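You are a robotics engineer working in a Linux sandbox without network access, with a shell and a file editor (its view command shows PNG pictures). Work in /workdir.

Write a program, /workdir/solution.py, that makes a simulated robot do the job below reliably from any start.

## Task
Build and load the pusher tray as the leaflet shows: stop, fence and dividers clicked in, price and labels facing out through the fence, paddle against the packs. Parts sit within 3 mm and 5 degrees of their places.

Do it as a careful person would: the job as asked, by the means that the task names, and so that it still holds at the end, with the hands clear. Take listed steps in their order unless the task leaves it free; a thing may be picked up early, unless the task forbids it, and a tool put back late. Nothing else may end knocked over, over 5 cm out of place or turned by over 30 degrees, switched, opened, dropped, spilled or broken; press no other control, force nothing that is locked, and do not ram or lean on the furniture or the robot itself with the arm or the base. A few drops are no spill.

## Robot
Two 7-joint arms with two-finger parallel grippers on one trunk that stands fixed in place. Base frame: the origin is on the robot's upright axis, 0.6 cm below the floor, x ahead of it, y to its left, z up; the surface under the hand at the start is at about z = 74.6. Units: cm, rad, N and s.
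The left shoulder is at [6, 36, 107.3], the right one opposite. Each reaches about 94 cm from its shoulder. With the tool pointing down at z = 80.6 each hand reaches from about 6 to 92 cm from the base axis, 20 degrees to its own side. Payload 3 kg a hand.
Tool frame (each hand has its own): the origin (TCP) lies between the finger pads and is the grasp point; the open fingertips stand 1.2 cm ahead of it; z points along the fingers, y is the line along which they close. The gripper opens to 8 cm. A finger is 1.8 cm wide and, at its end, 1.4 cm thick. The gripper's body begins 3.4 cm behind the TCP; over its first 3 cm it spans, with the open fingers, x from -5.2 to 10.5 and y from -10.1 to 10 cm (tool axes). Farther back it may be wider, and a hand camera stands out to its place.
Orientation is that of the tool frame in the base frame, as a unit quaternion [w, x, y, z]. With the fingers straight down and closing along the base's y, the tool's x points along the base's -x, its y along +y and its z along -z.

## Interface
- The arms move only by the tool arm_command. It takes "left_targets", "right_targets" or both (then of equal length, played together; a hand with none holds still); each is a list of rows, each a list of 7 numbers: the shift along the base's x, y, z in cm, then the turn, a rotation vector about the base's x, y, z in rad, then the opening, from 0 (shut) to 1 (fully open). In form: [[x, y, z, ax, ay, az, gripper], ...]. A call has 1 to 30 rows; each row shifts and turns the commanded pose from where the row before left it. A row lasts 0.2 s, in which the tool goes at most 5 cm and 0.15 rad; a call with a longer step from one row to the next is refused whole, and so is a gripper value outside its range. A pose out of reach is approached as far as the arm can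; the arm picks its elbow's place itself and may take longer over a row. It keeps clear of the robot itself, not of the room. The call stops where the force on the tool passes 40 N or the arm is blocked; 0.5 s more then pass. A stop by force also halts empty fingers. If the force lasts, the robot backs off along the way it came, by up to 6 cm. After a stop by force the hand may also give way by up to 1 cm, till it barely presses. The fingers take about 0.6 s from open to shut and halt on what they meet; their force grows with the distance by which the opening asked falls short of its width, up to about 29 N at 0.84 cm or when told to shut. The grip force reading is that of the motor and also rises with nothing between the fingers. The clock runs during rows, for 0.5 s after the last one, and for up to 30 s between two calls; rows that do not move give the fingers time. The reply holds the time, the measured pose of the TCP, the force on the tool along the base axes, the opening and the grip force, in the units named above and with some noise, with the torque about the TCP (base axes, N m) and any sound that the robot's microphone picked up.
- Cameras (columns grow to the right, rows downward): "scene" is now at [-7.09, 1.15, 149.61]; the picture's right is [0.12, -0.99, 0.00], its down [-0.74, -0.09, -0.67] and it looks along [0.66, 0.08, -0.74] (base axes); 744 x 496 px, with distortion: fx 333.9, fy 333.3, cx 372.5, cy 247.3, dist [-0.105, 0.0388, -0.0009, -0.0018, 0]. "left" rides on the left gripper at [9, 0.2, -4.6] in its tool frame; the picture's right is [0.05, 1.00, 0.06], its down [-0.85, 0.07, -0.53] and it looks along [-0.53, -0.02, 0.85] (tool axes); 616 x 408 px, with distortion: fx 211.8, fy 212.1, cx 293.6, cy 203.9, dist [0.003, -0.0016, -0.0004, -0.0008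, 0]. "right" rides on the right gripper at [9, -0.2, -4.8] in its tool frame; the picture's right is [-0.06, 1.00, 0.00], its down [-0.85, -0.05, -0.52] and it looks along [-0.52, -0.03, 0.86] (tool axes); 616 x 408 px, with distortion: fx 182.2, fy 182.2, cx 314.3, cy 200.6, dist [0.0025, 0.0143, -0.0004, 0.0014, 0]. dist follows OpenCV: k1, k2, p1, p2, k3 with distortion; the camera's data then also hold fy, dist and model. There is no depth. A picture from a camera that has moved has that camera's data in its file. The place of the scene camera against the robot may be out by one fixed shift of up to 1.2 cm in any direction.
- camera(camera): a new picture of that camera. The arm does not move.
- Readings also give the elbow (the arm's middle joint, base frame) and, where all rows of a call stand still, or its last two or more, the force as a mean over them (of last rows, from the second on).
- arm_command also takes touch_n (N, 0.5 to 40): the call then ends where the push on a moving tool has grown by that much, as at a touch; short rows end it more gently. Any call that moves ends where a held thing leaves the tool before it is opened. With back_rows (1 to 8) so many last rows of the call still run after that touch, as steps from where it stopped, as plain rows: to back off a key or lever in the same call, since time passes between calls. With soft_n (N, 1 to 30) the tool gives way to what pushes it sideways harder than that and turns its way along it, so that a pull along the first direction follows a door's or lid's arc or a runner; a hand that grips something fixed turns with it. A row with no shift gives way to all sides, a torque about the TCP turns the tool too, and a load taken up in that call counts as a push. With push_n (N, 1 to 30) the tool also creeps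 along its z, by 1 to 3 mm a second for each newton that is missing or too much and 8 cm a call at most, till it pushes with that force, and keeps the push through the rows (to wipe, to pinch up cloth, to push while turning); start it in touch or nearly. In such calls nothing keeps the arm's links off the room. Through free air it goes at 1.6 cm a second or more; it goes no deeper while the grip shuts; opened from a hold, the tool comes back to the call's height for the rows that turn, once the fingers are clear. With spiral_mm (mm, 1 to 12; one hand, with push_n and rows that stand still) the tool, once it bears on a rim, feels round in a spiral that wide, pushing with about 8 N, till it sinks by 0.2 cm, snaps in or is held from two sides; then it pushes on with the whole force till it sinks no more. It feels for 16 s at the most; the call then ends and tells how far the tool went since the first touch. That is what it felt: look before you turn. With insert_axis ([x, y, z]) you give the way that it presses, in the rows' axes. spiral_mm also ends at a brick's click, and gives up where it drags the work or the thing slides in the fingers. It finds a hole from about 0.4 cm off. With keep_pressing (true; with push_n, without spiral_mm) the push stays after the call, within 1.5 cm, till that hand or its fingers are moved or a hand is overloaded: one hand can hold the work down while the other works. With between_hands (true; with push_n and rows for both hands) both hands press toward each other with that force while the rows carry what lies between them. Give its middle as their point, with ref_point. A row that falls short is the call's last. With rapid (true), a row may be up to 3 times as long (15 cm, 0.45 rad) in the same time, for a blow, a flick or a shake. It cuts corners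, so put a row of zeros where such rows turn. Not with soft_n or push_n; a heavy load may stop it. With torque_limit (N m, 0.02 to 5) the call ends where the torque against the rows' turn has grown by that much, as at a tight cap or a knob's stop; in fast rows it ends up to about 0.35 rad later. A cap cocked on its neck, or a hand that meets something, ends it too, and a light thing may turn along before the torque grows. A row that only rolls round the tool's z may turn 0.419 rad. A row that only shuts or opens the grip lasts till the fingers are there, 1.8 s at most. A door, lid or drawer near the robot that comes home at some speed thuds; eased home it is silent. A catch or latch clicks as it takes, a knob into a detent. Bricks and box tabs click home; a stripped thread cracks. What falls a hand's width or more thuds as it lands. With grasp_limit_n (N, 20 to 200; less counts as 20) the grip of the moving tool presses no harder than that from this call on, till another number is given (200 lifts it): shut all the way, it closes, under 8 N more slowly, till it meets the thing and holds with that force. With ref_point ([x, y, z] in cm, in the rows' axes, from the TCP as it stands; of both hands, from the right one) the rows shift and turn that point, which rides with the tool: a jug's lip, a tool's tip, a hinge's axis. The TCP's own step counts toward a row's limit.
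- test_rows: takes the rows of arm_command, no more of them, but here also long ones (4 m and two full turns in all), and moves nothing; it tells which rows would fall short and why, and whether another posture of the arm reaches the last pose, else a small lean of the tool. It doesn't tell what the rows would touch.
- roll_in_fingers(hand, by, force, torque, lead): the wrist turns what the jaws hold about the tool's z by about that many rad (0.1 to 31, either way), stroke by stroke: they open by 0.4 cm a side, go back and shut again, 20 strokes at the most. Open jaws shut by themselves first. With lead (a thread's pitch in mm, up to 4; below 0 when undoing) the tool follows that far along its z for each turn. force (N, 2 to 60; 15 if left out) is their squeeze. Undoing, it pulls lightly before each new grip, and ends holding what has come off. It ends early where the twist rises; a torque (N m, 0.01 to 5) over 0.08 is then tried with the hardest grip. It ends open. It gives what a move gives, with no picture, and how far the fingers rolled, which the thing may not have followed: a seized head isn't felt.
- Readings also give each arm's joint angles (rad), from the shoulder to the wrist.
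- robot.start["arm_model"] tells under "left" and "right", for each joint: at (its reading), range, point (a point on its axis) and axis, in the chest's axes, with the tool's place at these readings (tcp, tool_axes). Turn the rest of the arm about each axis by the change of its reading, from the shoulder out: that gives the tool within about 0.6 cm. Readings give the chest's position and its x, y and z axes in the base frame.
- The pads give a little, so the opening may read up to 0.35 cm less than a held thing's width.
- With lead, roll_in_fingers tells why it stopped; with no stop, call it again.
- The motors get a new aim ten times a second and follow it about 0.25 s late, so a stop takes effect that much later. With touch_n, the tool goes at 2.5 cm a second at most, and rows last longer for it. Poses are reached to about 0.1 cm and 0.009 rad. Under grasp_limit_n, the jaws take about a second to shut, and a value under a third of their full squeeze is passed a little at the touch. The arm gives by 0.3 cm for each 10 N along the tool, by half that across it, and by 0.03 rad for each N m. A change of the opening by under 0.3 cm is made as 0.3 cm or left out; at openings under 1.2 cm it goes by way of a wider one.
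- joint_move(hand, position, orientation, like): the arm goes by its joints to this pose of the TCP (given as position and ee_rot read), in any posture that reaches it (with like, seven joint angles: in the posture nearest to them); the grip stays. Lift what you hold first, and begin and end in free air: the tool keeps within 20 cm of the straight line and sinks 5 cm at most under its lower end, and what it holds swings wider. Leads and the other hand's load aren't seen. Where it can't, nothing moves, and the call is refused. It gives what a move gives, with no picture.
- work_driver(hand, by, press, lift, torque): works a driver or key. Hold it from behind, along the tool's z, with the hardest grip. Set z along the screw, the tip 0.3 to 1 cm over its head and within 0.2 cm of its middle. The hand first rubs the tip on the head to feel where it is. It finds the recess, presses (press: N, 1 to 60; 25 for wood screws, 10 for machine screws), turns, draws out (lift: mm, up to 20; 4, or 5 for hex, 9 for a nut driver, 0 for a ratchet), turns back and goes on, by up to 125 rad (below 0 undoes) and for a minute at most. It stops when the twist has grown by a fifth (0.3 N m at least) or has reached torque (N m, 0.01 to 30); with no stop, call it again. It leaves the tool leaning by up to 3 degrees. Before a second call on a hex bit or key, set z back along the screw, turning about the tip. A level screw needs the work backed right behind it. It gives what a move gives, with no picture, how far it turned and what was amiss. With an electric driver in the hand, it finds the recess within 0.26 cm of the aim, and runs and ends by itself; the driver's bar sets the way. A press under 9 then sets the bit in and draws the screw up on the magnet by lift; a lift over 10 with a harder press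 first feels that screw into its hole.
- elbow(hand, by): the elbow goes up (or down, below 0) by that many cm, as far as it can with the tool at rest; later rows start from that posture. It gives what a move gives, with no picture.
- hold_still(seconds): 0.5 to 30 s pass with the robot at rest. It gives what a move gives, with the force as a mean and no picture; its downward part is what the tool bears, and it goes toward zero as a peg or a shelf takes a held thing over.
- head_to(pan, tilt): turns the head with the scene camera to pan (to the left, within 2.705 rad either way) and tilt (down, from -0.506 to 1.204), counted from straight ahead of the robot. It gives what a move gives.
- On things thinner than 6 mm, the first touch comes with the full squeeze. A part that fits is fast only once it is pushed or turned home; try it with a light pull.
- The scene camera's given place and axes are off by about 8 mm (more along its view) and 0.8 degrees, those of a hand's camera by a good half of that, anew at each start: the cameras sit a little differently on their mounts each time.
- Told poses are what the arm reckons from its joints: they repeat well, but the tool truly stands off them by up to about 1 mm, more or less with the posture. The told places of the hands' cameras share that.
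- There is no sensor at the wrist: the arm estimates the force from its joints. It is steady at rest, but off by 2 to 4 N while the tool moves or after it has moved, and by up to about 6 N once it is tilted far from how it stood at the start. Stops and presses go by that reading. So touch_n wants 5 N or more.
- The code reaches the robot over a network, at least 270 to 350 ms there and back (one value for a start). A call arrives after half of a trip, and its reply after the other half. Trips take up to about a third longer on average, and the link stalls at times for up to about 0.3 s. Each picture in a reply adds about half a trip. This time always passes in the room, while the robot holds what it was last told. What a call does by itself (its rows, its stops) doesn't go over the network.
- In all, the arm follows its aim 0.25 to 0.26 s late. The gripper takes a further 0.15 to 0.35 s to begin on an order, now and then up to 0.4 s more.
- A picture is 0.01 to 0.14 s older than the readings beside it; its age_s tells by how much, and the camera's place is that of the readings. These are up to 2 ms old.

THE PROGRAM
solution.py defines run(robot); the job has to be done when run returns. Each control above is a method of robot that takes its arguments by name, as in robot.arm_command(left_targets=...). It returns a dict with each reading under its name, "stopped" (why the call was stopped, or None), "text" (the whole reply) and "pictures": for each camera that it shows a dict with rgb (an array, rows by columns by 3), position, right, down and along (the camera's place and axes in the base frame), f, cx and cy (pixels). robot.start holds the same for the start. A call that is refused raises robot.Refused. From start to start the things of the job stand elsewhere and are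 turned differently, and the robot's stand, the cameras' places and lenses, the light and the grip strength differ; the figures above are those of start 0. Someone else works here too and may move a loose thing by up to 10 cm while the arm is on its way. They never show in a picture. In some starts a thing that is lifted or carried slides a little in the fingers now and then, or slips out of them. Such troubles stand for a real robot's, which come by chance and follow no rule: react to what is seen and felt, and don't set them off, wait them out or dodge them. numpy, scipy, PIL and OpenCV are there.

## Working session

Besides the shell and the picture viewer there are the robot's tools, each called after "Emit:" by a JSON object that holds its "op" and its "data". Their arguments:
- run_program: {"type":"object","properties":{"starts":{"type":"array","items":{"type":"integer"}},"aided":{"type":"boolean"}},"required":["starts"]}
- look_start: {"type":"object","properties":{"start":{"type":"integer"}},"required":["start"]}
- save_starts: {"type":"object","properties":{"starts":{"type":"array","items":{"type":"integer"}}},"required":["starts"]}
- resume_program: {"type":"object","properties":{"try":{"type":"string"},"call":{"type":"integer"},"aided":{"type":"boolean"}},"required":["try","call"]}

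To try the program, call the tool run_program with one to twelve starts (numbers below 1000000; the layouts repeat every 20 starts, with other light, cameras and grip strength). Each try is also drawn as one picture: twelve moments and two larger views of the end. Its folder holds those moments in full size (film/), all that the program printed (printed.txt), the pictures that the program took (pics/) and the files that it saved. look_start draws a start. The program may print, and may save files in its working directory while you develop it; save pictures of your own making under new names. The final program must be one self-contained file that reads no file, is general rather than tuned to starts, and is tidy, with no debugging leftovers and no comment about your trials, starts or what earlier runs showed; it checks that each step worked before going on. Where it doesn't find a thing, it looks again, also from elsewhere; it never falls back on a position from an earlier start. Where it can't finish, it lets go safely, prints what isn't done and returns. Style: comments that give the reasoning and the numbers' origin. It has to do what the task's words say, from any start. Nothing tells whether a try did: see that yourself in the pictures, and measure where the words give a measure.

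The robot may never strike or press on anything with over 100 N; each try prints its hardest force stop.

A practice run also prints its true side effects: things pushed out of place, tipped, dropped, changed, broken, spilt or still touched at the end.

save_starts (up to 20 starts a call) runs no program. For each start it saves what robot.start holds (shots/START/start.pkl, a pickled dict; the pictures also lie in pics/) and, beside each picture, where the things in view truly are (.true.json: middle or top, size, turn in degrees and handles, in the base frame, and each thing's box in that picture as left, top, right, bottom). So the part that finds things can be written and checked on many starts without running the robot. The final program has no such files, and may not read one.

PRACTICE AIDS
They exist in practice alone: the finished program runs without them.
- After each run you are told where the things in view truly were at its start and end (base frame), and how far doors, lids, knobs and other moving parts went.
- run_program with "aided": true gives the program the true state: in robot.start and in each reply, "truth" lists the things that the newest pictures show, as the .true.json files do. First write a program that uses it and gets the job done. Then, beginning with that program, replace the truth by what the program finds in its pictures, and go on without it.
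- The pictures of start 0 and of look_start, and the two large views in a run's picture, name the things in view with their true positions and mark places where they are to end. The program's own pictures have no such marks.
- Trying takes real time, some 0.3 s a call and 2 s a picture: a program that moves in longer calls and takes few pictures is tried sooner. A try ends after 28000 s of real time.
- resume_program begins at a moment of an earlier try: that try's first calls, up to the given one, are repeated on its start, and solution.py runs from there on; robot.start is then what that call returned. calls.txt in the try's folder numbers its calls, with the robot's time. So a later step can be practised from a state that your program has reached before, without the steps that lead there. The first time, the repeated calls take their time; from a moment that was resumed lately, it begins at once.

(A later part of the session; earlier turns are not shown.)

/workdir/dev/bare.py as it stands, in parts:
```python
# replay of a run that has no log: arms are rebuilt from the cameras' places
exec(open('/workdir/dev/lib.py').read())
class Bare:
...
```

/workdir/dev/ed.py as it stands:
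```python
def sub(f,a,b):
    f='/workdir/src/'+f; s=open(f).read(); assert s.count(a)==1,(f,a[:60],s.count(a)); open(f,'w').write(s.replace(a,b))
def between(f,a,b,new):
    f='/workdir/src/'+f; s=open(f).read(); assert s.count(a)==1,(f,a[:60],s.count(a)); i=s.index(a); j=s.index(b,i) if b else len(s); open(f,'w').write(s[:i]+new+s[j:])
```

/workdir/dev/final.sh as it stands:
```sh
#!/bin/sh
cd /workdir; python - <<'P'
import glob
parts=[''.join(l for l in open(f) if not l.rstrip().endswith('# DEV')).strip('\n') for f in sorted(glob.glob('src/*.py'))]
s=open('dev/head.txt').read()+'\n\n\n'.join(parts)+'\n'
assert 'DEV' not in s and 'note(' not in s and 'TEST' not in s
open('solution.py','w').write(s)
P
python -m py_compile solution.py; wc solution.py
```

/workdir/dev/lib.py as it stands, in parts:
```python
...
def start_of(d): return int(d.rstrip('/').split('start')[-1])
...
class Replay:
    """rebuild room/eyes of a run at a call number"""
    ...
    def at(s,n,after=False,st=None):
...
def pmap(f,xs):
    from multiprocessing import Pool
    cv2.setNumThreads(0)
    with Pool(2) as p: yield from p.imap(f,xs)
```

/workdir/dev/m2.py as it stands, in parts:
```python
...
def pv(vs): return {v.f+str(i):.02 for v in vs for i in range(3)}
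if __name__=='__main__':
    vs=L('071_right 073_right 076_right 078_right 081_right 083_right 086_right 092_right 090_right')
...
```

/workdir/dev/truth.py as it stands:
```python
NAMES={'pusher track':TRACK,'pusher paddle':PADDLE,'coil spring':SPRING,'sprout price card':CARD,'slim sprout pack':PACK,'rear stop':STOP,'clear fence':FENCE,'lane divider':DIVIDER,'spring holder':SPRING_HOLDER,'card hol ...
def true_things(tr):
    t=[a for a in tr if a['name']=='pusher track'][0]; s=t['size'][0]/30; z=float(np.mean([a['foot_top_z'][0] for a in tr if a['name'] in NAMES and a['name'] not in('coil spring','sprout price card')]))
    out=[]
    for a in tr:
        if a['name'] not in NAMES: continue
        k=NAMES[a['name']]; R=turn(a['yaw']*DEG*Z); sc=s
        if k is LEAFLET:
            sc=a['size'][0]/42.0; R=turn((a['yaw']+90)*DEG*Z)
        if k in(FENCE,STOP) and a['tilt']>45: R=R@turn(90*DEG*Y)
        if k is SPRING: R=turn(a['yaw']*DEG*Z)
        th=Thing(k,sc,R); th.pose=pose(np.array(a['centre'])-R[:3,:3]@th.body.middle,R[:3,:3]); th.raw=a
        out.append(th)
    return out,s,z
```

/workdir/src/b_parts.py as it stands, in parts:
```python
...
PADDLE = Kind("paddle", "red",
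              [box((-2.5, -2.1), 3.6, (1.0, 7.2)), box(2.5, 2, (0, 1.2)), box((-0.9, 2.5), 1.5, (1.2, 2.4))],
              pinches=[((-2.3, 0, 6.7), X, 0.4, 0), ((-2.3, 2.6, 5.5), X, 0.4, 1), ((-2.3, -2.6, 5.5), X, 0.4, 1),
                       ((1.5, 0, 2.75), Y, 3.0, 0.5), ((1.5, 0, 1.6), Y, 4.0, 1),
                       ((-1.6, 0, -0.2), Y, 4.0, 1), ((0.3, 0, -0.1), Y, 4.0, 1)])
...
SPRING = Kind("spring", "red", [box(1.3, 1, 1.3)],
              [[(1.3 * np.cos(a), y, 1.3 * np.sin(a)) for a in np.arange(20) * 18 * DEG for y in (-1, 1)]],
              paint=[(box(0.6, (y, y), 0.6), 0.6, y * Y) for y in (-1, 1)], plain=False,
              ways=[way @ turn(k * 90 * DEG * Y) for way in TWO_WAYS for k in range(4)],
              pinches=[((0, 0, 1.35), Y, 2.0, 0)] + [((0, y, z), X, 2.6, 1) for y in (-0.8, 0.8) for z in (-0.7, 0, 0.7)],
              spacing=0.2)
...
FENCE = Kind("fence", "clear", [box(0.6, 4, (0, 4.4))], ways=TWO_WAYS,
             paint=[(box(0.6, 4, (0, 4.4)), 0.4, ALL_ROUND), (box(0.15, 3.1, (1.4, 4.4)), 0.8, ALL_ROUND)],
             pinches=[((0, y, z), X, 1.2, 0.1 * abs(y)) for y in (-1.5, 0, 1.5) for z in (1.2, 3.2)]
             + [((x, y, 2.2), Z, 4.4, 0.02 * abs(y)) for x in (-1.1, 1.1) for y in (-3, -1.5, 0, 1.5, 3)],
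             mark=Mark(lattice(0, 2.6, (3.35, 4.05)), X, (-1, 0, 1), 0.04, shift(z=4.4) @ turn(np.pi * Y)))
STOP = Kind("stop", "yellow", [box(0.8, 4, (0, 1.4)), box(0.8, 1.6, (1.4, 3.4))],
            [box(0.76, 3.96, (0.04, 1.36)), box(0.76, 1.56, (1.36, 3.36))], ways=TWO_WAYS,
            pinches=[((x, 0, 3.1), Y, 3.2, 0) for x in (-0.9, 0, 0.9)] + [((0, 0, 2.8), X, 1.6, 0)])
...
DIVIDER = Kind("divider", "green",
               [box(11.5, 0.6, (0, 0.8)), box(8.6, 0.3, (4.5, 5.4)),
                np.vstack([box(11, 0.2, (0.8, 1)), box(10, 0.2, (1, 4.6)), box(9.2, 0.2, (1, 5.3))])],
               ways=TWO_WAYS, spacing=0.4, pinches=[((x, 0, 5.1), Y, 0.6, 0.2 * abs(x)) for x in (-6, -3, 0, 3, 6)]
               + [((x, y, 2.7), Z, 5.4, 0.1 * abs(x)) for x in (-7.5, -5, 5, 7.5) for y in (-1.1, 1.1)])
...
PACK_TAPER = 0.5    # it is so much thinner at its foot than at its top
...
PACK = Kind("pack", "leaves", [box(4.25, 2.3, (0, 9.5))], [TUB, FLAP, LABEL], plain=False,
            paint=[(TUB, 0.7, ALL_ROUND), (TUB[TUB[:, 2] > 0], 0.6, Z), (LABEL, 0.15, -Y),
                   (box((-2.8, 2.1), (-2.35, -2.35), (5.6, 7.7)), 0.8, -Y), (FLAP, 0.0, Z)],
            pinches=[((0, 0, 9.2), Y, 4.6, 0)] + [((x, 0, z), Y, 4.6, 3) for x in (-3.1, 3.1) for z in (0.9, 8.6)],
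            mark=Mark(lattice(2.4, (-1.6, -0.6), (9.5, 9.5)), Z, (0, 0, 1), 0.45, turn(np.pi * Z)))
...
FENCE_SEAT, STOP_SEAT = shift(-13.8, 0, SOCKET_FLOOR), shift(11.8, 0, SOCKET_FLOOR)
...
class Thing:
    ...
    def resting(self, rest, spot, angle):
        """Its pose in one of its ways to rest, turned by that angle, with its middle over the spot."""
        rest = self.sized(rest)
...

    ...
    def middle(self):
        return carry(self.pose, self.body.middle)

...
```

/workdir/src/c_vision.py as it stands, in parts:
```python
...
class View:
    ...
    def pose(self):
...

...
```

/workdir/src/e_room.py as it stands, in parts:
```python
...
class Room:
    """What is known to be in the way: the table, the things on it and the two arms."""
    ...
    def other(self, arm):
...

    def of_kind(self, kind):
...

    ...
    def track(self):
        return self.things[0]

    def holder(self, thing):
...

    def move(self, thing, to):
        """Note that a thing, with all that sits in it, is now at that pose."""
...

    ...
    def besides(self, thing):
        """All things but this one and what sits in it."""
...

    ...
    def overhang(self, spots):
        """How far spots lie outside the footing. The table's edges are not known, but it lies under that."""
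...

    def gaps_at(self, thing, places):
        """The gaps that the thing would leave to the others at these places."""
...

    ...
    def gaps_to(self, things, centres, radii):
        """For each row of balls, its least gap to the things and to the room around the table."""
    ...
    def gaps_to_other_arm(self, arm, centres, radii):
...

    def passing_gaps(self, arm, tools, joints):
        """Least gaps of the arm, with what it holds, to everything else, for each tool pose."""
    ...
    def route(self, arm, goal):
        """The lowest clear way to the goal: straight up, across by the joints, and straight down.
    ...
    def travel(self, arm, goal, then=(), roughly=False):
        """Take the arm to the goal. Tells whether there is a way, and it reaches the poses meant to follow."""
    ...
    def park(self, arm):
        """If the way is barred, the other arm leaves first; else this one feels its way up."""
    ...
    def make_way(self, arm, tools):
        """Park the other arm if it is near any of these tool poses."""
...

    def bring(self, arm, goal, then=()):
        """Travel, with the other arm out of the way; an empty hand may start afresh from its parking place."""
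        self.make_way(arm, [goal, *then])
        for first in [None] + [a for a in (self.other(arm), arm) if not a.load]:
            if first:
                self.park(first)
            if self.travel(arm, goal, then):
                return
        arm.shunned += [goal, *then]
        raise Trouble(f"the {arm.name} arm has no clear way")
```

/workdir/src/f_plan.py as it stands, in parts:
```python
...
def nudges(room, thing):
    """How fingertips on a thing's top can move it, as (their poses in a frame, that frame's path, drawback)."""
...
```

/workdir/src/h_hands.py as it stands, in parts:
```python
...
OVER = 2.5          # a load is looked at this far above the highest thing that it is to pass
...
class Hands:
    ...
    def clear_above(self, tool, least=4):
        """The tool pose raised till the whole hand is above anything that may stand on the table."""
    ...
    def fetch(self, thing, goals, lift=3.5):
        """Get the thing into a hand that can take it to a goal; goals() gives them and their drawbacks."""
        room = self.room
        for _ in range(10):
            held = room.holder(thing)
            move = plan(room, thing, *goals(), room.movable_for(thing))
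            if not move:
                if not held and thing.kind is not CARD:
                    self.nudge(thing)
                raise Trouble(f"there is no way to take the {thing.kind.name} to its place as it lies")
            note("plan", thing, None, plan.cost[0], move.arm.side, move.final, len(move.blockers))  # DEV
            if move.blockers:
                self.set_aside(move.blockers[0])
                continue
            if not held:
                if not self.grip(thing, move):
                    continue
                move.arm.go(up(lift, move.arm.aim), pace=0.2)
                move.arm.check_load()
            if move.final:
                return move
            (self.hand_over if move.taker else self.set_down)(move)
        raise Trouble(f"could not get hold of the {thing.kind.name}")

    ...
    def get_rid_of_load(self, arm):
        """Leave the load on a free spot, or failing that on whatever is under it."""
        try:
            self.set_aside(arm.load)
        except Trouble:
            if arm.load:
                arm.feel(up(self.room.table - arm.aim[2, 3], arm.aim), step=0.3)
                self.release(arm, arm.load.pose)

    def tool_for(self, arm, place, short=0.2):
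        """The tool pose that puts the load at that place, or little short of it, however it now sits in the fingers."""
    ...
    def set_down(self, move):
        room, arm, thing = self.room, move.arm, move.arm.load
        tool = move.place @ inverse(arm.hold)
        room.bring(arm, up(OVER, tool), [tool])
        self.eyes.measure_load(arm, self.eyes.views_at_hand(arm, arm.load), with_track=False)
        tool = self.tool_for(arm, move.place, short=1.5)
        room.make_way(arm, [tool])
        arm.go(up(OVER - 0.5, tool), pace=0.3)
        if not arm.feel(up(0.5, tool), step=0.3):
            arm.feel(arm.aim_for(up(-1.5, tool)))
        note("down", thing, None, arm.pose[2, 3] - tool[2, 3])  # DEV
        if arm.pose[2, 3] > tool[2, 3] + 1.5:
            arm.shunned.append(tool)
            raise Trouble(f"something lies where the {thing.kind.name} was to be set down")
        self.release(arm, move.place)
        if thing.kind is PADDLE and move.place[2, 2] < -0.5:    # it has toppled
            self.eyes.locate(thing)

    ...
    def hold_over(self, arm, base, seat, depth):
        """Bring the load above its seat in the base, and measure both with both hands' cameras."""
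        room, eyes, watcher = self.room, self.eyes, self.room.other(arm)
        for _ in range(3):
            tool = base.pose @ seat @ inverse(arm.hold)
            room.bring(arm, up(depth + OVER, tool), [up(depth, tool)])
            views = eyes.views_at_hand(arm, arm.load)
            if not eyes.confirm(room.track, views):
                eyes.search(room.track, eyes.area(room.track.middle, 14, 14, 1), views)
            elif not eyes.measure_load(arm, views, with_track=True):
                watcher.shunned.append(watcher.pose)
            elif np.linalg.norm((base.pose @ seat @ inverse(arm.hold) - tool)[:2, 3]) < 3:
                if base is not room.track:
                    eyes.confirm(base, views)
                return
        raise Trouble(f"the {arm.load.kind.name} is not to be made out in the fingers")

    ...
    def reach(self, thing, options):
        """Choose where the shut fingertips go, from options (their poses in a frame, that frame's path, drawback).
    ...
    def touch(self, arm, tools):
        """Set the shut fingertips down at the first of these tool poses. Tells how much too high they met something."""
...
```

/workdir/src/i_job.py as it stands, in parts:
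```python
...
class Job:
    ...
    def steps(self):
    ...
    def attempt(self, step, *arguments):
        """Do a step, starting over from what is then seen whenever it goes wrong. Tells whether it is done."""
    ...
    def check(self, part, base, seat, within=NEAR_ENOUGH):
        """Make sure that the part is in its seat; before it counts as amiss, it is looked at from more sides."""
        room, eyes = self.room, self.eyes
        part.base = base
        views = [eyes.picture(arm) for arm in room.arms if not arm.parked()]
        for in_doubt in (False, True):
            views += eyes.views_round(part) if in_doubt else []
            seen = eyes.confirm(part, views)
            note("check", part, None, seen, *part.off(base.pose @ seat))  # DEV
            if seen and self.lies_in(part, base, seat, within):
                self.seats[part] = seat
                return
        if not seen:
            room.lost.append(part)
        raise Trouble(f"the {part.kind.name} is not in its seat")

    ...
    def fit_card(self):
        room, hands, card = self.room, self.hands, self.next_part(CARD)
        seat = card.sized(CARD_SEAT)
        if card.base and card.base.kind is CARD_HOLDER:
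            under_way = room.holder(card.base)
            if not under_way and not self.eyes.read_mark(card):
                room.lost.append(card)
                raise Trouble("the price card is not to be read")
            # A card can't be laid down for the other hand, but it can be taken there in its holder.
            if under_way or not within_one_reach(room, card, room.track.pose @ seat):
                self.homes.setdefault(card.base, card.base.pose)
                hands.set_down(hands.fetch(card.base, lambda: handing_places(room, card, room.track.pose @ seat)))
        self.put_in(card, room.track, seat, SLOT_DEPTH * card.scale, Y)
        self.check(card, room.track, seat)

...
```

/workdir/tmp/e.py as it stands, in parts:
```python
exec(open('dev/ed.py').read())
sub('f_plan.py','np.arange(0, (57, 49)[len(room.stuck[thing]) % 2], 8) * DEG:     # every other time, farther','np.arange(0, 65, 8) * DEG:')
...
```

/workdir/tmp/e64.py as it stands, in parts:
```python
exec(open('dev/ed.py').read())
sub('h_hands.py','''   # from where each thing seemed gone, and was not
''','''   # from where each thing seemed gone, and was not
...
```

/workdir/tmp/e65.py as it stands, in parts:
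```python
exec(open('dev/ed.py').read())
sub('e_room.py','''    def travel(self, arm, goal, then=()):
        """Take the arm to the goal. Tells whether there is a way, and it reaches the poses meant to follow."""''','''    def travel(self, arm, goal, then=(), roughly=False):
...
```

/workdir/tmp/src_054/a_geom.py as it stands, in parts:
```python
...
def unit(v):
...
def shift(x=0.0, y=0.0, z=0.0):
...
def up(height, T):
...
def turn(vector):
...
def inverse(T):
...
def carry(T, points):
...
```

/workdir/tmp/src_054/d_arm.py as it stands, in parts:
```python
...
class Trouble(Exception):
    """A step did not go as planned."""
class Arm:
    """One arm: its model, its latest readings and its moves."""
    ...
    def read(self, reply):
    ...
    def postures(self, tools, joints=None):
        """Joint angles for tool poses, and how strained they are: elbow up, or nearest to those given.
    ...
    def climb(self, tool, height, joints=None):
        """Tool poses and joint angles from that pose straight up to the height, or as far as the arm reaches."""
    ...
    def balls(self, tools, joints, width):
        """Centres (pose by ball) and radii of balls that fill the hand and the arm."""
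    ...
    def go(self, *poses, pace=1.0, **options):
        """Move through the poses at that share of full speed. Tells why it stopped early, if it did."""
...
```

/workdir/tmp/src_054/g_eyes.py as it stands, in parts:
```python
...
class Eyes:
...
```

```bash
cd /workdir && cat > dev/dry.py <<'E'
# planner-only runs: dry.py FIRST LAST (seed; layout = seed%20)
exec(open('/workdir/dev/lib.py').read())
import traceback
RUNS={}
for d in sorted(glob.glob('/workdir/runs/0[345]*/states.pkl')):
    if d[14:17] in('039','040','041','056'): RUNS[start_of(d[:-11])%20]=d[:-11]
def tele(a,T,q=None):
    a.pose=a.aim=T; a.joints=a.postures(T,a.joints[None])[0][0] if q is None else q
    a.width=a.opening or (a.gripped if a.load else getattr(a,'w',0))
    if a.load: G['R'].move(a.load,T@a.hold)
Arm.go=lambda a,*p,**k:tele(a,p[-1]); Arm.swing=lambda a,q,g:tele(a,g,q[-1]); Arm.can_follow=lambda a,p:True; Arm.settle=lambda a,g,**k:None
for n in('confirm','measure_load','read_mark'): setattr(Eyes,n,lambda *a,**k:True)
for n in('views_at_hand','views_round','picture'): setattr(Eyes,n,lambda *a,**k:[])
Hands.still_there=lambda *a:True
def _fl(s): s.room.lost=[]
Eyes.find_lost=_fl
def _loc(s,t):
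    rest=min(t.kind.rests,key=lambda r:-r[2,0]); t.pose=t.resting(rest,np.r_[t.middle[:2],s.room.table],G['rng'].random()*6.28)
Eyes.locate=_loc
_g=Hands.grip; G={}
def scatter(R,t,far,rests):
    for _ in range(50):
        v=G['rng'].normal(size=2); v*=far*G['rng'].random()**.5/np.linalg.norm(v)
        T=t.resting(rests[G['rng'].integers(len(rests))],np.r_[t.middle[:2]+v,R.table],G['rng'].random()*6.28) if rests else shift(*v)@t.pose
        if R.gaps_at(t,[T])[0]>0.5 and R.overhang(carry(T,t.body.middle))<3: R.move(t,T); return True
def grip(s,t,m):
    m.arm.w=m.width-(PACK_TAPER if t.kind is PACK and m.grasp[2,3]<t.body.middle[2] else 0); held=s.room.holder(t)
    try: ok=_g(s,t,m)
    finally: m.arm.w=0
    G['n']+=1
    if G['n']>70: raise KeyError('too many grips')
    if not held and t.kind in(PACK,STOP,FENCE,PADDLE,DIVIDER,SPRING) and G['rng'].random()<G['p']:
        rests=[r for r in t.kind.rests if not(t.kind is PADDLE and r[2,0]<-.7) and not(t.kind is DIVIDER and (abs(r[2,0])>.3 or r[2,2]<-.7)) and not(t.kind in(STOP,FENCE) and abs(r[2,1])>.9)]
        if scatter(s.room,t,9,rests): m.arm.load=None; m.arm.width=0; raise Trouble('DROP %s %s'%(t.kind.name,np.r_[t.middle[:2].round(),t.pose[2,:3].round(1)]))
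    return ok
Hands.grip=grip
def _li(s,arm,place,depth,across): tool=s.tool_for(arm,place); s.room.make_way(arm,[up(depth,tool),tool]); arm.go(tool)
Hands.lower_into=_li
_p=Hands.press
def _pr(s,*a): _p(s,*a); G['job'].clicked=True
Hands.press=_pr
def _nu(s,t):
    R=s.room; R.stuck[t].append(t.middle); arm,tools=s.reach(t,nudges(R,t)); s.touch(arm,tools); d=(tools[-1]-tools[0])[:3,3]*[1,1,0]
    if len(tools)==8: R.move(t,pose(d)@t.pose)
    else:
        d=unit(d); e=pose(np.r_[t.middle[:2],R.table]+d*t.body.high[0]); T=e@turn(np.cross(Z,d)*np.pi/2)@inverse(e)@t.pose
        if R.gaps_at(t,[T])[0]>-1: t.pose=T
    arm.go(s.clear_above(tools[-1]))
Hands.nudge=_nu
def print_(*a): G['log'].append(' '.join(map(str,a)).replace('Trouble: ','').replace('the ','').replace(' to its place as it lies','').replace('there is no way to take','no way'))
def one(seed):
    global print
    r=Replay(RUNS[seed%20]); st=[x for x in r.states if x[2]=='survey'][-1]; R=r.at(st[1],st=st); job=r.job; r.Refused=Trouble
    rng=np.random.default_rng(seed); G.update(R=R,job=job,rng=rng,n=0,log=[],p=.15*(seed//20%2)); print=print_; t0=time.time()
    loose=[t for t in R.things[2:] if not t.base]; t=loose[rng.integers(len(loose))]; scatter(R,t,10,None)
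    R.move(R.track,shift(*rng.normal(0,.4,2))@R.track.pose)
    try: bad=next((s[0] for s in job.steps()[1:-2] if not job.attempt(*s[1:])),None)
    except Exception: bad=traceback.format_exc()[-200:] if G['n']<=70 else 'LOOP'
    log=[k+('*%d'%n if n>1 else '') for k,n in((k,len(list(g))) for k,g in itertools.groupby(G['log']))]
    return '%d %s n%d %.0fs %s'%(seed,'FAIL '+bad if bad else 'ok',G['n'],time.time()-t0,'; '.join(log))
if __name__=='__main__' and len(sys.argv)>2:
    for s in pmap(one,range(int(sys.argv[1]),int(sys.argv[2])) if len(sys.argv)==3 else map(int,sys.argv[1:])): sys.stdout.write(s+'\n'); sys.stdout.flush()
E
OMP_NUM_THREADS=1 timeout 560 python dev/dry.py 0 20 | cut -c1-220
```

```text
0 ok n12 11s 
1 ok n11 5s 
2 ok n12 17s 
3 ok n14 24s 
4 ok n13 19s 
5 ok n11 8s 
6 ok n12 12s 
7 ok n11 9s 
8 ok n12 16s 
9 ok n13 15s 
10 ok n12 17s 
11 ok n13 13s 
12 ok n11 8s 
13 ok n13 14s left arm has no clear way
14 ok n11 12s 
15 ok n11 9s 
16 ok n12 11s 
17 ok n15 17s 
18 ok n19 28s 
19 ok n12 7s 
```

```bash
cd /workdir && OMP_NUM_THREADS=1 python dev/dry.py 20 260 > tmp/dry1.txt; grep -c ok tmp/dry1.txt; grep FAIL tmp/dry1.txt | cut -c1-260
```

```text
Still running in the background as job /tmp/bash_jobs.1000/18dcf4c300dc (pid 18561).
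```

```bash
cd /workdir && sleep 570; wc -l tmp/dry1.txt
```

```text
217 tmp/dry1.txt
```

```bash
cd /workdir && grep -c " ok " tmp/dry1.txt; grep FAIL tmp/dry1.txt | cut -c1-300; echo; awk '{n=substr($3,2)+0; if($2=="ok" && n>22) print}' tmp/dry1.txt | cut -c1-200; echo; grep " ok " tmp/dry1.txt | grep '\*[4-9]\|\*1[0-9]' | cut -c1-200
```

```text
226
33 FAIL click the stop in n10 44s DROP stop [44. 21.  1.  0.  0.]; DROP stop [67.  2.  0.  0. -1.]; no way stop*14
37 FAIL slide the paddle on n2 62s DROP paddle [65.   1.  -0.6 -0.7 -0.3]; no way paddle*15
103 FAIL load the middle pack n18 24s DROP divider [ 55. -13.   0.   0.   1.]; DROP divider [50. 13.  0.  0.  1.]; DROP divider [50. 18.  0.  0.  1.]; DROP pack [ 47. -25.   0.   1.   0.]; no way pack; right arm has no clear way*14
104 FAIL click the stop in n6 34s DROP stop [ 56. -42.   0.   0.  -1.]; no way stop*15
112 FAIL click the stop in n6 37s DROP stop [41.  3.  0.  0. -1.]; no way stop*7; DROP pack [58. 22.  0.  0.  1.]; no way stop*7
115 FAIL click the stop in n6 48s DROP stop [ 40. -40.   0.   0.  -1.]; no way stop*15
117 FAIL click the stop in n8 42s DROP fence [60.  8.  0.  0.  1.]; DROP stop [ 56. -46.   0.   0.  -1.]; no way stop*15
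140 FAIL click the stop in n5 43s DROP stop [ 84. -33.   0.   0.  -1.]; no way stop*15
142 FAIL click the stop in n6 41s DROP stop [ 67. -40.   0.   0.  -1.]; no way stop*15
147 FAIL click the stop in n11 53s DROP paddle [ 50.  -33.   -0.6   0.7  -0.3]; DROP paddle [ 48.  -33.   -0.3  -0.9   0. ]; DROP spring [ 46. -37.   0.   0.   1.]; DROP fence [ 57. -36.   1.   0.   0.]; DROP stop [33. 18.  0.  0. -1.]; no way stop*15
182 FAIL click the stop in n9 53s DROP fence [71. 22.  0.  0.  1.]; DROP stop [ 70. -48.   1.   0.   0.]; DROP stop [65. 22.  0.  0. -1.]; no way stop*9; DROP pack [69.  2.  0. -1.  0.]; no way stop*4
183 FAIL load the middle pack n16 22s DROP pack [70. 31.  0.  0. -1.]; right arm has no clear way*16
196 FAIL click the stop in n9 54s DROP paddle [ 50.  -30.   -0.6   0.7  -0.3]; DROP pack [52. 28.  0.  1.  0.]; no way pack; DROP stop [39. 27.  0.  0. -1.]; no way stop*13
246 FAIL load the middle pack n12 15s left arm has no clear way*16


60 ok n18 39s DROP fence [ 58. -29.   0.   0.   1.]; DROP pack [56. 27.  0.  1.  0.]; no way pack; DROP pack [56. 29. -1.  0.  0.]; DROP pack [43. 31. -1.  0.  0.]; right arm has no clear way*11
113 ok n15 17s DROP fence [ 47. -41.   0.   0.   1.]; DROP pack [ 30. -40.   0.  -1.   0.]; no way pack; right arm has no clear way; left arm has no clear way*4; DROP pack [30.  1.  1.  0.  0.]
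```

```bash
cd /workdir && cat > tmp/t76.py <<'E'
import sys; A=sys.argv[1:]; sys.argv=sys.argv[:1]
exec(open('dev/dry.py').read())
_b=Room.bring; W=sys.stdout.write
def bring(s,arm,goal,then=()):
    try: return _b(s,arm,goal,then)
    except Trouble:
        if G.setdefault('k',0)<2:
            q,st=arm.postures(goal); f=lambda T:np.r_[T[:3,3],T[:3,2]].round(1)
            W(f"{arm.name} load {arm.load and arm.load.kind.name} from {f(arm.aim)} {arm.joints}\n   to {f(goal)} {q[0]} strain {st} gaps {s.passing_gaps(arm,(arm.aim,goal),[arm.joints,q[0]])} climb {len(arm.climb(arm.aim,130,arm.joints)[0])} {len(arm.climb(goal,130)[0])}\n")
        G['k']+=1
        raise
Room.bring=bring
for a in A: G['k']=0; W(one(int(a))[:60]+'\n')
E
OMP_NUM_THREADS=1 python tmp/t76.py 103 183 246 60 113 13; grep -c "clear way" tmp/dry1.txt
```

```text
right load pack from [ 54.5 -21.4  82.5  -0.1  -0.9  -0.3] [ 0.62  0.77 -0.03  1.77 -0.78  1.62 -0.45]
   to [ 74.  -10.5  95.9  -0.3  -0.1  -0.9] [ 0.34  1.16  0.01  0.47  0.04  1.85 -3.  ] strain [inf] gaps [3.46 2.73] climb 25 1
right load pack from [ 54.5 -21.4  82.5  -0.1  -0.9  -0.3] [ 0.62  0.77 -0.03  1.77 -0.78  1.62 -0.45]
   to [ 74.  -10.5  95.9  -0.3  -0.1  -0.9] [ 0.34  1.16  0.01  0.47  0.04  1.85 -3.  ] strain [inf] gaps [3.46 2.73] climb 25 1
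103 FAIL load the middle pack n18 27s DROP divider [ 55. -13
right load pack from [48.3  7.7 82.5  0.5 -0.8 -0.3] [ 1.12  0.97 -0.04  1.42 -0.9   1.65 -0.64]
   to [ 74.1 -10.4  95.9  -0.3  -0.1  -0.9] [ 0.34  1.16  0.01  0.47  0.04  1.85 -3.  ] strain [inf] gaps [3.5  2.73] climb 25 1
right load pack from [48.3  7.7 82.5  0.5 -0.8 -0.3] [ 1.12  0.97 -0.04  1.42 -0.9   1.65 -0.64]
   to [ 74.1 -10.4  95.9  -0.3  -0.1  -0.9] [ 0.34  1.16  0.01  0.47  0.04  1.85 -3.  ] strain [inf] gaps [3.5  2.73] climb 25 1
183 FAIL load the middle pack n16 22s DROP pack [70. 31.  0.
left load pack from [ 29.4 -36.2  87.4   0.   -0.3  -0.9] [ 1.23  0.75  0.03  1.59  0.19  0.48 -0.48]
   to [55.4  4.8 95.4 -0.3 -0.1 -0.9] [ 0.49  0.39  0.01  1.81  0.22  1.22 -2.58] strain [0.] gaps [3.51 2.72] climb 22 19
left load pack from [ 29.4 -36.2  87.4   0.   -0.3  -0.9] [ 1.23  0.75  0.03  1.59  0.19  0.48 -0.48]
   to [55.4  4.8 95.4 -0.3 -0.1 -0.9] [ 0.49  0.39  0.01  1.81  0.22  1.22 -2.58] strain [0.] gaps [3.51 2.72] climb 22 19
246 FAIL load the middle pack n12 15s left arm has no clear 
right load pack from [38.9 33.2 82.3  0.4 -0.2 -0.9] [ 1.26  1.12 -0.04  0.97 -0.52  1.21 -1.16]
   to [ 49.2 -25.6  86.1  -0.9   0.   -0.5] [ 0.16  0.66  0.01  1.76  0.14  1.77 -3.03] strain [0.] gaps [3.5 2.5] climb 14 23
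right load pack from [38.9 33.2 82.3  0.4 -0.2 -0.9] [ 1.26  1.12 -0.04  0.97 -0.52  1.21 -1.16]
   to [ 49.2 -25.6  86.1  -0.8   0.4  -0.5] [ 0.01  0.57  0.02  1.92  0.46  1.61 -2.82] strain [0.01] gaps [3.5 2.5] climb 14 23
60 ok n18 37s DROP fence [ 58. -29.   0.   0.   1.]; DROP pa
right load None from [ 38. -62. 110.   0.   0.  -1.] [-0.68 -0.44  0.    2.44  0.    1.13 -0.08]
   to [ 30.9 -32.6  88.7   0.7  -0.6  -0.3] [ 0.85 -0.21  0.    3.16 -1.51  1.23 -0.21] strain [inf] gaps [4. 4.] climb 11 1
left load pack from [ 30.9 -32.6  81.4   0.4  -0.3  -0.9] [ 1.37  0.79 -0.19  1.73 -0.66  0.22  1.18]
   to [52.  28.  85.1 -0.9  0.  -0.5] [0.12 0.74 0.   1.63 0.11 1.81 0.09] strain [0.] gaps [3.12 2.5 ] climb 26 23
113 ok n15 18s DROP fence [ 47. -41.   0.   0.   1.]; DROP p
left load None from [ 38.  62. 110.   0.   0.  -1.] [-0.68 -0.44 -0.    2.44 -0.    1.13 -0.08]
   to [43.4 20.7 86.8  0.2  0.5 -0.8] [ 0.59  0.09 -0.02  2.57 -0.84  0.84 -3.79] strain [inf] gaps [4. 4.] climb 11 1
13 ok n13 13s left arm has no clear way
14
```

```bash
cd /workdir && python - <<'E'
s=open('tmp/t76.py').read()
s=s.replace("        G['k']+=1","""            pg=Room.passing_gaps
            def spy(s,arm,tools,joints):
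                g=pg(s,arm,tools,joints)
                if len(g)>2:
                    i=g.argmin(); c,r=arm.balls(tools[i],joints[i],arm.width)
                    W(' [%d/%d %.1f oth %.1f thg %.1f at %s]\\n'%(i,len(g),g[i],s.gaps_to_other_arm(arm,c,r)[0],s.gaps_to(s.besides(arm.load),c,r)[0],tools[i][:3,3].round()))
                return g
            Room.passing_gaps=spy; s.route(arm,goal); Room.passing_gaps=pg
        G['k']+=1""").replace("<2:","<1 and arm.load:").replace("G['k']+=1","G['k']+=bool(arm.load)")
open('tmp/t77.py','w').write(s)
E
OMP_NUM_THREADS=1 python tmp/t77.py 246 60 113
```

```text
left load pack from [ 29.4 -36.2  87.4   0.   -0.3  -0.9] [ 1.23  0.75  0.03  1.59  0.19  0.48 -0.48]
   to [55.4  4.8 95.4 -0.3 -0.1 -0.9] [ 0.49  0.39  0.01  1.81  0.22  1.22 -2.58] strain [0.] gaps [3.51 2.72] climb 22 19
 [17/25 -2.4 oth 35.4 thg 4.0 at [52. -8. 93.]]
 [19/27 -2.1 oth 35.4 thg 4.0 at [52. -8. 93.]]
 [24/28 -1.5 oth 40.5 thg 4.0 at [54. -1. 95.]]
 [25/31 -0.5 oth 39.3 thg 4.0 at [54. -3. 96.]]
 [7/35 2.0 oth 2.0 thg 4.0 at [ 29. -36. 100.]]
 [8/40 1.8 oth 1.8 thg 4.0 at [ 29. -36. 102.]]
 [7/44 1.9 oth 1.9 thg 4.0 at [ 29. -36. 101.]]
 [7/50 1.9 oth 1.9 thg 4.0 at [ 29. -36. 101.]]
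 [18/58 0.1 oth 0.1 thg 4.0 at [ 29. -36. 122.]]
246 FAIL load the middle pack n12 14s left arm has no clear 
right load pack from [38.9 33.2 82.3  0.4 -0.2 -0.9] [ 1.26  1.12 -0.04  0.97 -0.52  1.21 -1.16]
   to [ 49.2 -25.6  86.1  -0.9   0.   -0.5] [ 0.16  0.66  0.01  1.76  0.14  1.77 -3.03] strain [0.] gaps [3.5 2.5] climb 14 23
 [18/37 -4.4 oth 36.1 thg -4.4 at [55. -0. 81.]]
 [19/39 -4.3 oth 34.7 thg -4.3 at [55.  2. 83.]]
 [21/42 -3.0 oth 36.0 thg -3.0 at [55.  0. 85.]]
 [16/45 -2.2 oth 21.3 thg 2.7 at [52. 13. 89.]]
 [25/49 -1.8 oth 36.0 thg 4.0 at [55.  0. 92.]]
 [9/53 0.3 oth 0.3 thg 4.0 at [39. 33. 99.]]
 [11/58 -2.6 oth -2.6 thg 4.0 at [ 39.  33. 104.]]
 [13/66 -3.9 oth -3.9 thg 4.0 at [ 39.  33. 108.]]
 [13/69 -3.7 oth -3.7 thg 4.0 at [ 39.  33. 108.]]
60 ok n18 36s DROP fence [ 58. -29.   0.   0.   1.]; DROP pa
left load pack from [ 30.9 -32.6  81.4   0.4  -0.3  -0.9] [ 1.37  0.79 -0.19  1.73 -0.66  0.22  1.18]
   to [52.  28.  85.1 -0.9  0.  -0.5] [0.12 0.74 0.   1.63 0.11 1.81 0.09] strain [0.] gaps [3.12 2.5 ] climb 26 23
 [25/43 -4.6 oth 39.9 thg -1.4 at [57.  9. 79.]]
 [20/43 -3.8 oth 34.5 thg -3.8 at [56. -2. 80.]]
 [19/46 -2.6 oth 31.9 thg -2.6 at [55. -6. 83.]]
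 [19/49 -2.1 oth 29.0 thg -0.8 at [53. -9. 86.]]
 [21/51 -1.3 oth 30.1 thg 2.8 at [53. -8. 90.]]
 [23/55 1.0 oth 30.0 thg 4.0 at [53. -8. 94.]]
 [7/60 2.0 oth 2.0 thg 4.0 at [ 31. -33.  95.]]
 [7/66 2.0 oth 2.0 thg 4.0 at [ 31. -33.  95.]]
 [18/73 1.4 oth 1.4 thg 4.0 at [ 31. -33. 116.]]
113 ok n15 18s DROP fence [ 47. -41.   0.   0.   1.]; DROP p
```

```bash
cd /workdir && python - <<'E'
exec(open('dev/ed.py').read())
between('e_room.py','''        """Travel, with the other arm out of the way;''','''            if self.travel(arm, goal, then):''','''        """Travel, with the other arm out of the way; if need be, start afresh from a freer place."""
        self.make_way(arm, [goal, *then])
        for first in (None, self.other(arm), arm):
            if first and not first.load:
                self.park(first)
            elif first is arm:      # a load stays over the table: it goes a quarter of the way to high above the middle
                self.travel(arm, pose(((55, 15 * arm.side, self.table + 35) - arm.aim[:3, 3]) / 4) @ arm.aim)
''')
sub('h_hands.py','room.bring(arm, up(depth + OVER, tool), [up(depth, tool)])','room.bring(arm, up(depth + OVER, tool), [up(depth, tool), tool])')
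E
OMP_NUM_THREADS=1 python dev/dry.py 103 183 246 60 113 13 | cut -c1-250; grep "clear way" tmp/dry1.txt | sed 's/DROP [a-z]* \[[^]]*\]; //g' | cut -c1-100
```

```text
103 ok n22 33s DROP divider [ 55. -13.   0.   0.   1.]; DROP divider [50. 13.  0.  0.  1.]; DROP divider [50. 18.  0.  0.  1.]; DROP pack [ 47. -25.   0.   1.   0.]; no way pack; right arm has no clear way*2; DROP pack [ 92. -36.   0.   0.   1.]; DRO
183 ok n17 24s DROP pack [70. 31.  0.  0. -1.]; right arm has no clear way*2
246 ok n12 10s 
60 ok n18 15s DROP fence [ 58. -29.   0.   0.   1.]; DROP pack [56. 27.  0.  1.  0.]; no way pack; DROP pack [56. 29. -1.  0.  0.]; DROP pack [43. 31. -1.  0.  0.]
113 ok n17 17s DROP fence [ 47. -41.   0.   0.   1.]; DROP pack [ 30. -40.   0.  -1.   0.]; no way pack; right arm has no clear way; DROP pack [51. 26.  0. -1.  0.]; no way pack; DROP pack [48. 23.  0.  1.  0.]; no way pack; DROP pack [52. 28.  1.  0
13 ok n13 13s left arm has no clear way
53 ok n13 15s left arm has no clear way
60 ok n18 39s no way pack; right arm has no clear way*11
73 ok n16 14s left arm has no clear way; left arm has no clear way; DROP pack [ 61. -32.   0.   0.  
93 ok n13 13s left arm has no clear way
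103 FAIL load the middle pack n18 24s no way pack; right arm has no clear way*14
106 ok n15 24s no way pack; right arm has no clear way*3
113 ok n15 17s no way pack; right arm has no clear way; left arm has no clear way*4; DROP pack [30. 
133 ok n13 14s left arm has no clear way
183 FAIL load the middle pack n16 22s right arm has no clear way*16
193 ok n15 17s left arm has no clear way; DROP stop [64.  0.  1.  0.  0.]
213 ok n13 14s left arm has no clear way
233 ok n15 15s left arm has no clear way; DROP pack [ 32. -33.  -1.   0.   0.]
246 FAIL load the middle pack n12 15s left arm has no clear way*16
253 ok n13 16s left arm has no clear way
```

```bash
cd /workdir && cat > tmp/t78.py <<'E'
import sys; A=sys.argv[1:]; sys.argv=sys.argv[:1]
exec(open('dev/dry.py').read())
def case(a):
    global print
    name,k=a; kind=KINDS[name]; out=''
    for seed in (1,4,9,12):
        r=Replay(RUNS[seed%20]); st=[x for x in r.states if x[2]=='survey'][-1]; R=r.at(st[1],st=st); job=r.job; r.Refused=Trouble
        G.update(R=R,job=job,rng=np.random.default_rng(seed),n=0,log=[],p=0); print=print_
        t=R.of_kind(kind)[0]; scatter(R,t,6,[kind.rests[k]])
        step={PADDLE:(job.fit_paddle,),STOP:(job.click_in,STOP,STOP_SEAT),FENCE:(job.click_in,FENCE,FENCE_SEAT)}[kind]
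        out+=' %s%d/%d'%('ok' if job.attempt(*step) else '--',G['n'],len(G['log']))
    return '%s %d up=%s h%.1f%s'%(name,k,kind.rests[k][2,:3],carry(kind.rests[k],kind.body.corners)[:,2].max(),out)
TRIES=3
for s in pmap(case,[(n,k) for n in A for k in range(len(KINDS[n].rests))]): sys.stdout.write(s+'\n')
E
OMP_NUM_THREADS=1 python tmp/t78.py stop fence paddle
```

```text
stop 0 up=[0. 0. 1.] h3.4 ok1/0 ok1/0 ok1/0 ok1/0
stop 1 up=[1. 0. 0.] h1.6 ok2/0 ok2/0 ok1/0 ok1/0
stop 2 up=[ 0.  0. -1.] h3.4 --0/3 --0/3 --0/3 --0/3
fence 0 up=[0. 0. 1.] h4.4 ok1/0 ok1/0 ok1/0 ok1/0
fence 1 up=[1. 0. 0.] h1.2 ok2/0 ok2/0 ok2/0 ok2/0
fence 2 up=[0. 1. 0.] h8.0 ok1/0 ok2/0 ok2/0 ok2/0
fence 3 up=[ 0.  0. -1.] h4.4 ok2/0 ok2/1 ok2/0 ok2/0
paddle 0 up=[0. 0. 1.] h7.2 ok1/0 ok2/0 ok1/0 ok1/0
paddle 1 up=[1. 0. 0.] h5.0 ok2/0 ok4/0 ok2/0 ok1/0
paddle 2 up=[-0.33  0.94  0.  ] h6.9 ok2/0 ok2/0 ok1/0 ok2/0
paddle 3 up=[-0.33 -0.94  0.  ] h6.9 --0/3 ok2/0 ok1/0 ok2/0
paddle 4 up=[-1.  0.  0.] h5.0 --0/3 --0/3 ok3/0 --0/3
paddle 5 up=[-0.64 -0.71 -0.3 ] h7.2 --0/3 ok3/0 ok2/0 --0/3
paddle 6 up=[-0.64  0.71 -0.3 ] h7.2 ok2/0 ok4/0 ok1/0 ok2/0
paddle 7 up=[-0.72  0.   -0.69] h5.3 ok2/0 ok5/0 ok4/0 ok2/0
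```

```bash
cd /workdir && sh dev/final.sh && wc -l solution.py src/*.py && python -c "import ast;ast.parse(open('solution.py').read())" && grep -n -i -E "DEV|trial|earlier run|start [0-9]|debug|truth|open\(" solution.py | head -30; awk 'length>120' solution.py | wc -l
```

```text
  2461  16864 136278 solution.py
  2461 solution.py
   149 src/a_geom.py
   186 src/b_parts.py
   431 src/c_vision.py
   237 src/d_arm.py
   221 src/e_room.py
   214 src/f_plan.py
   402 src/g_eyes.py
   372 src/h_hands.py
   248 src/i_job.py
  4921 total
38
```

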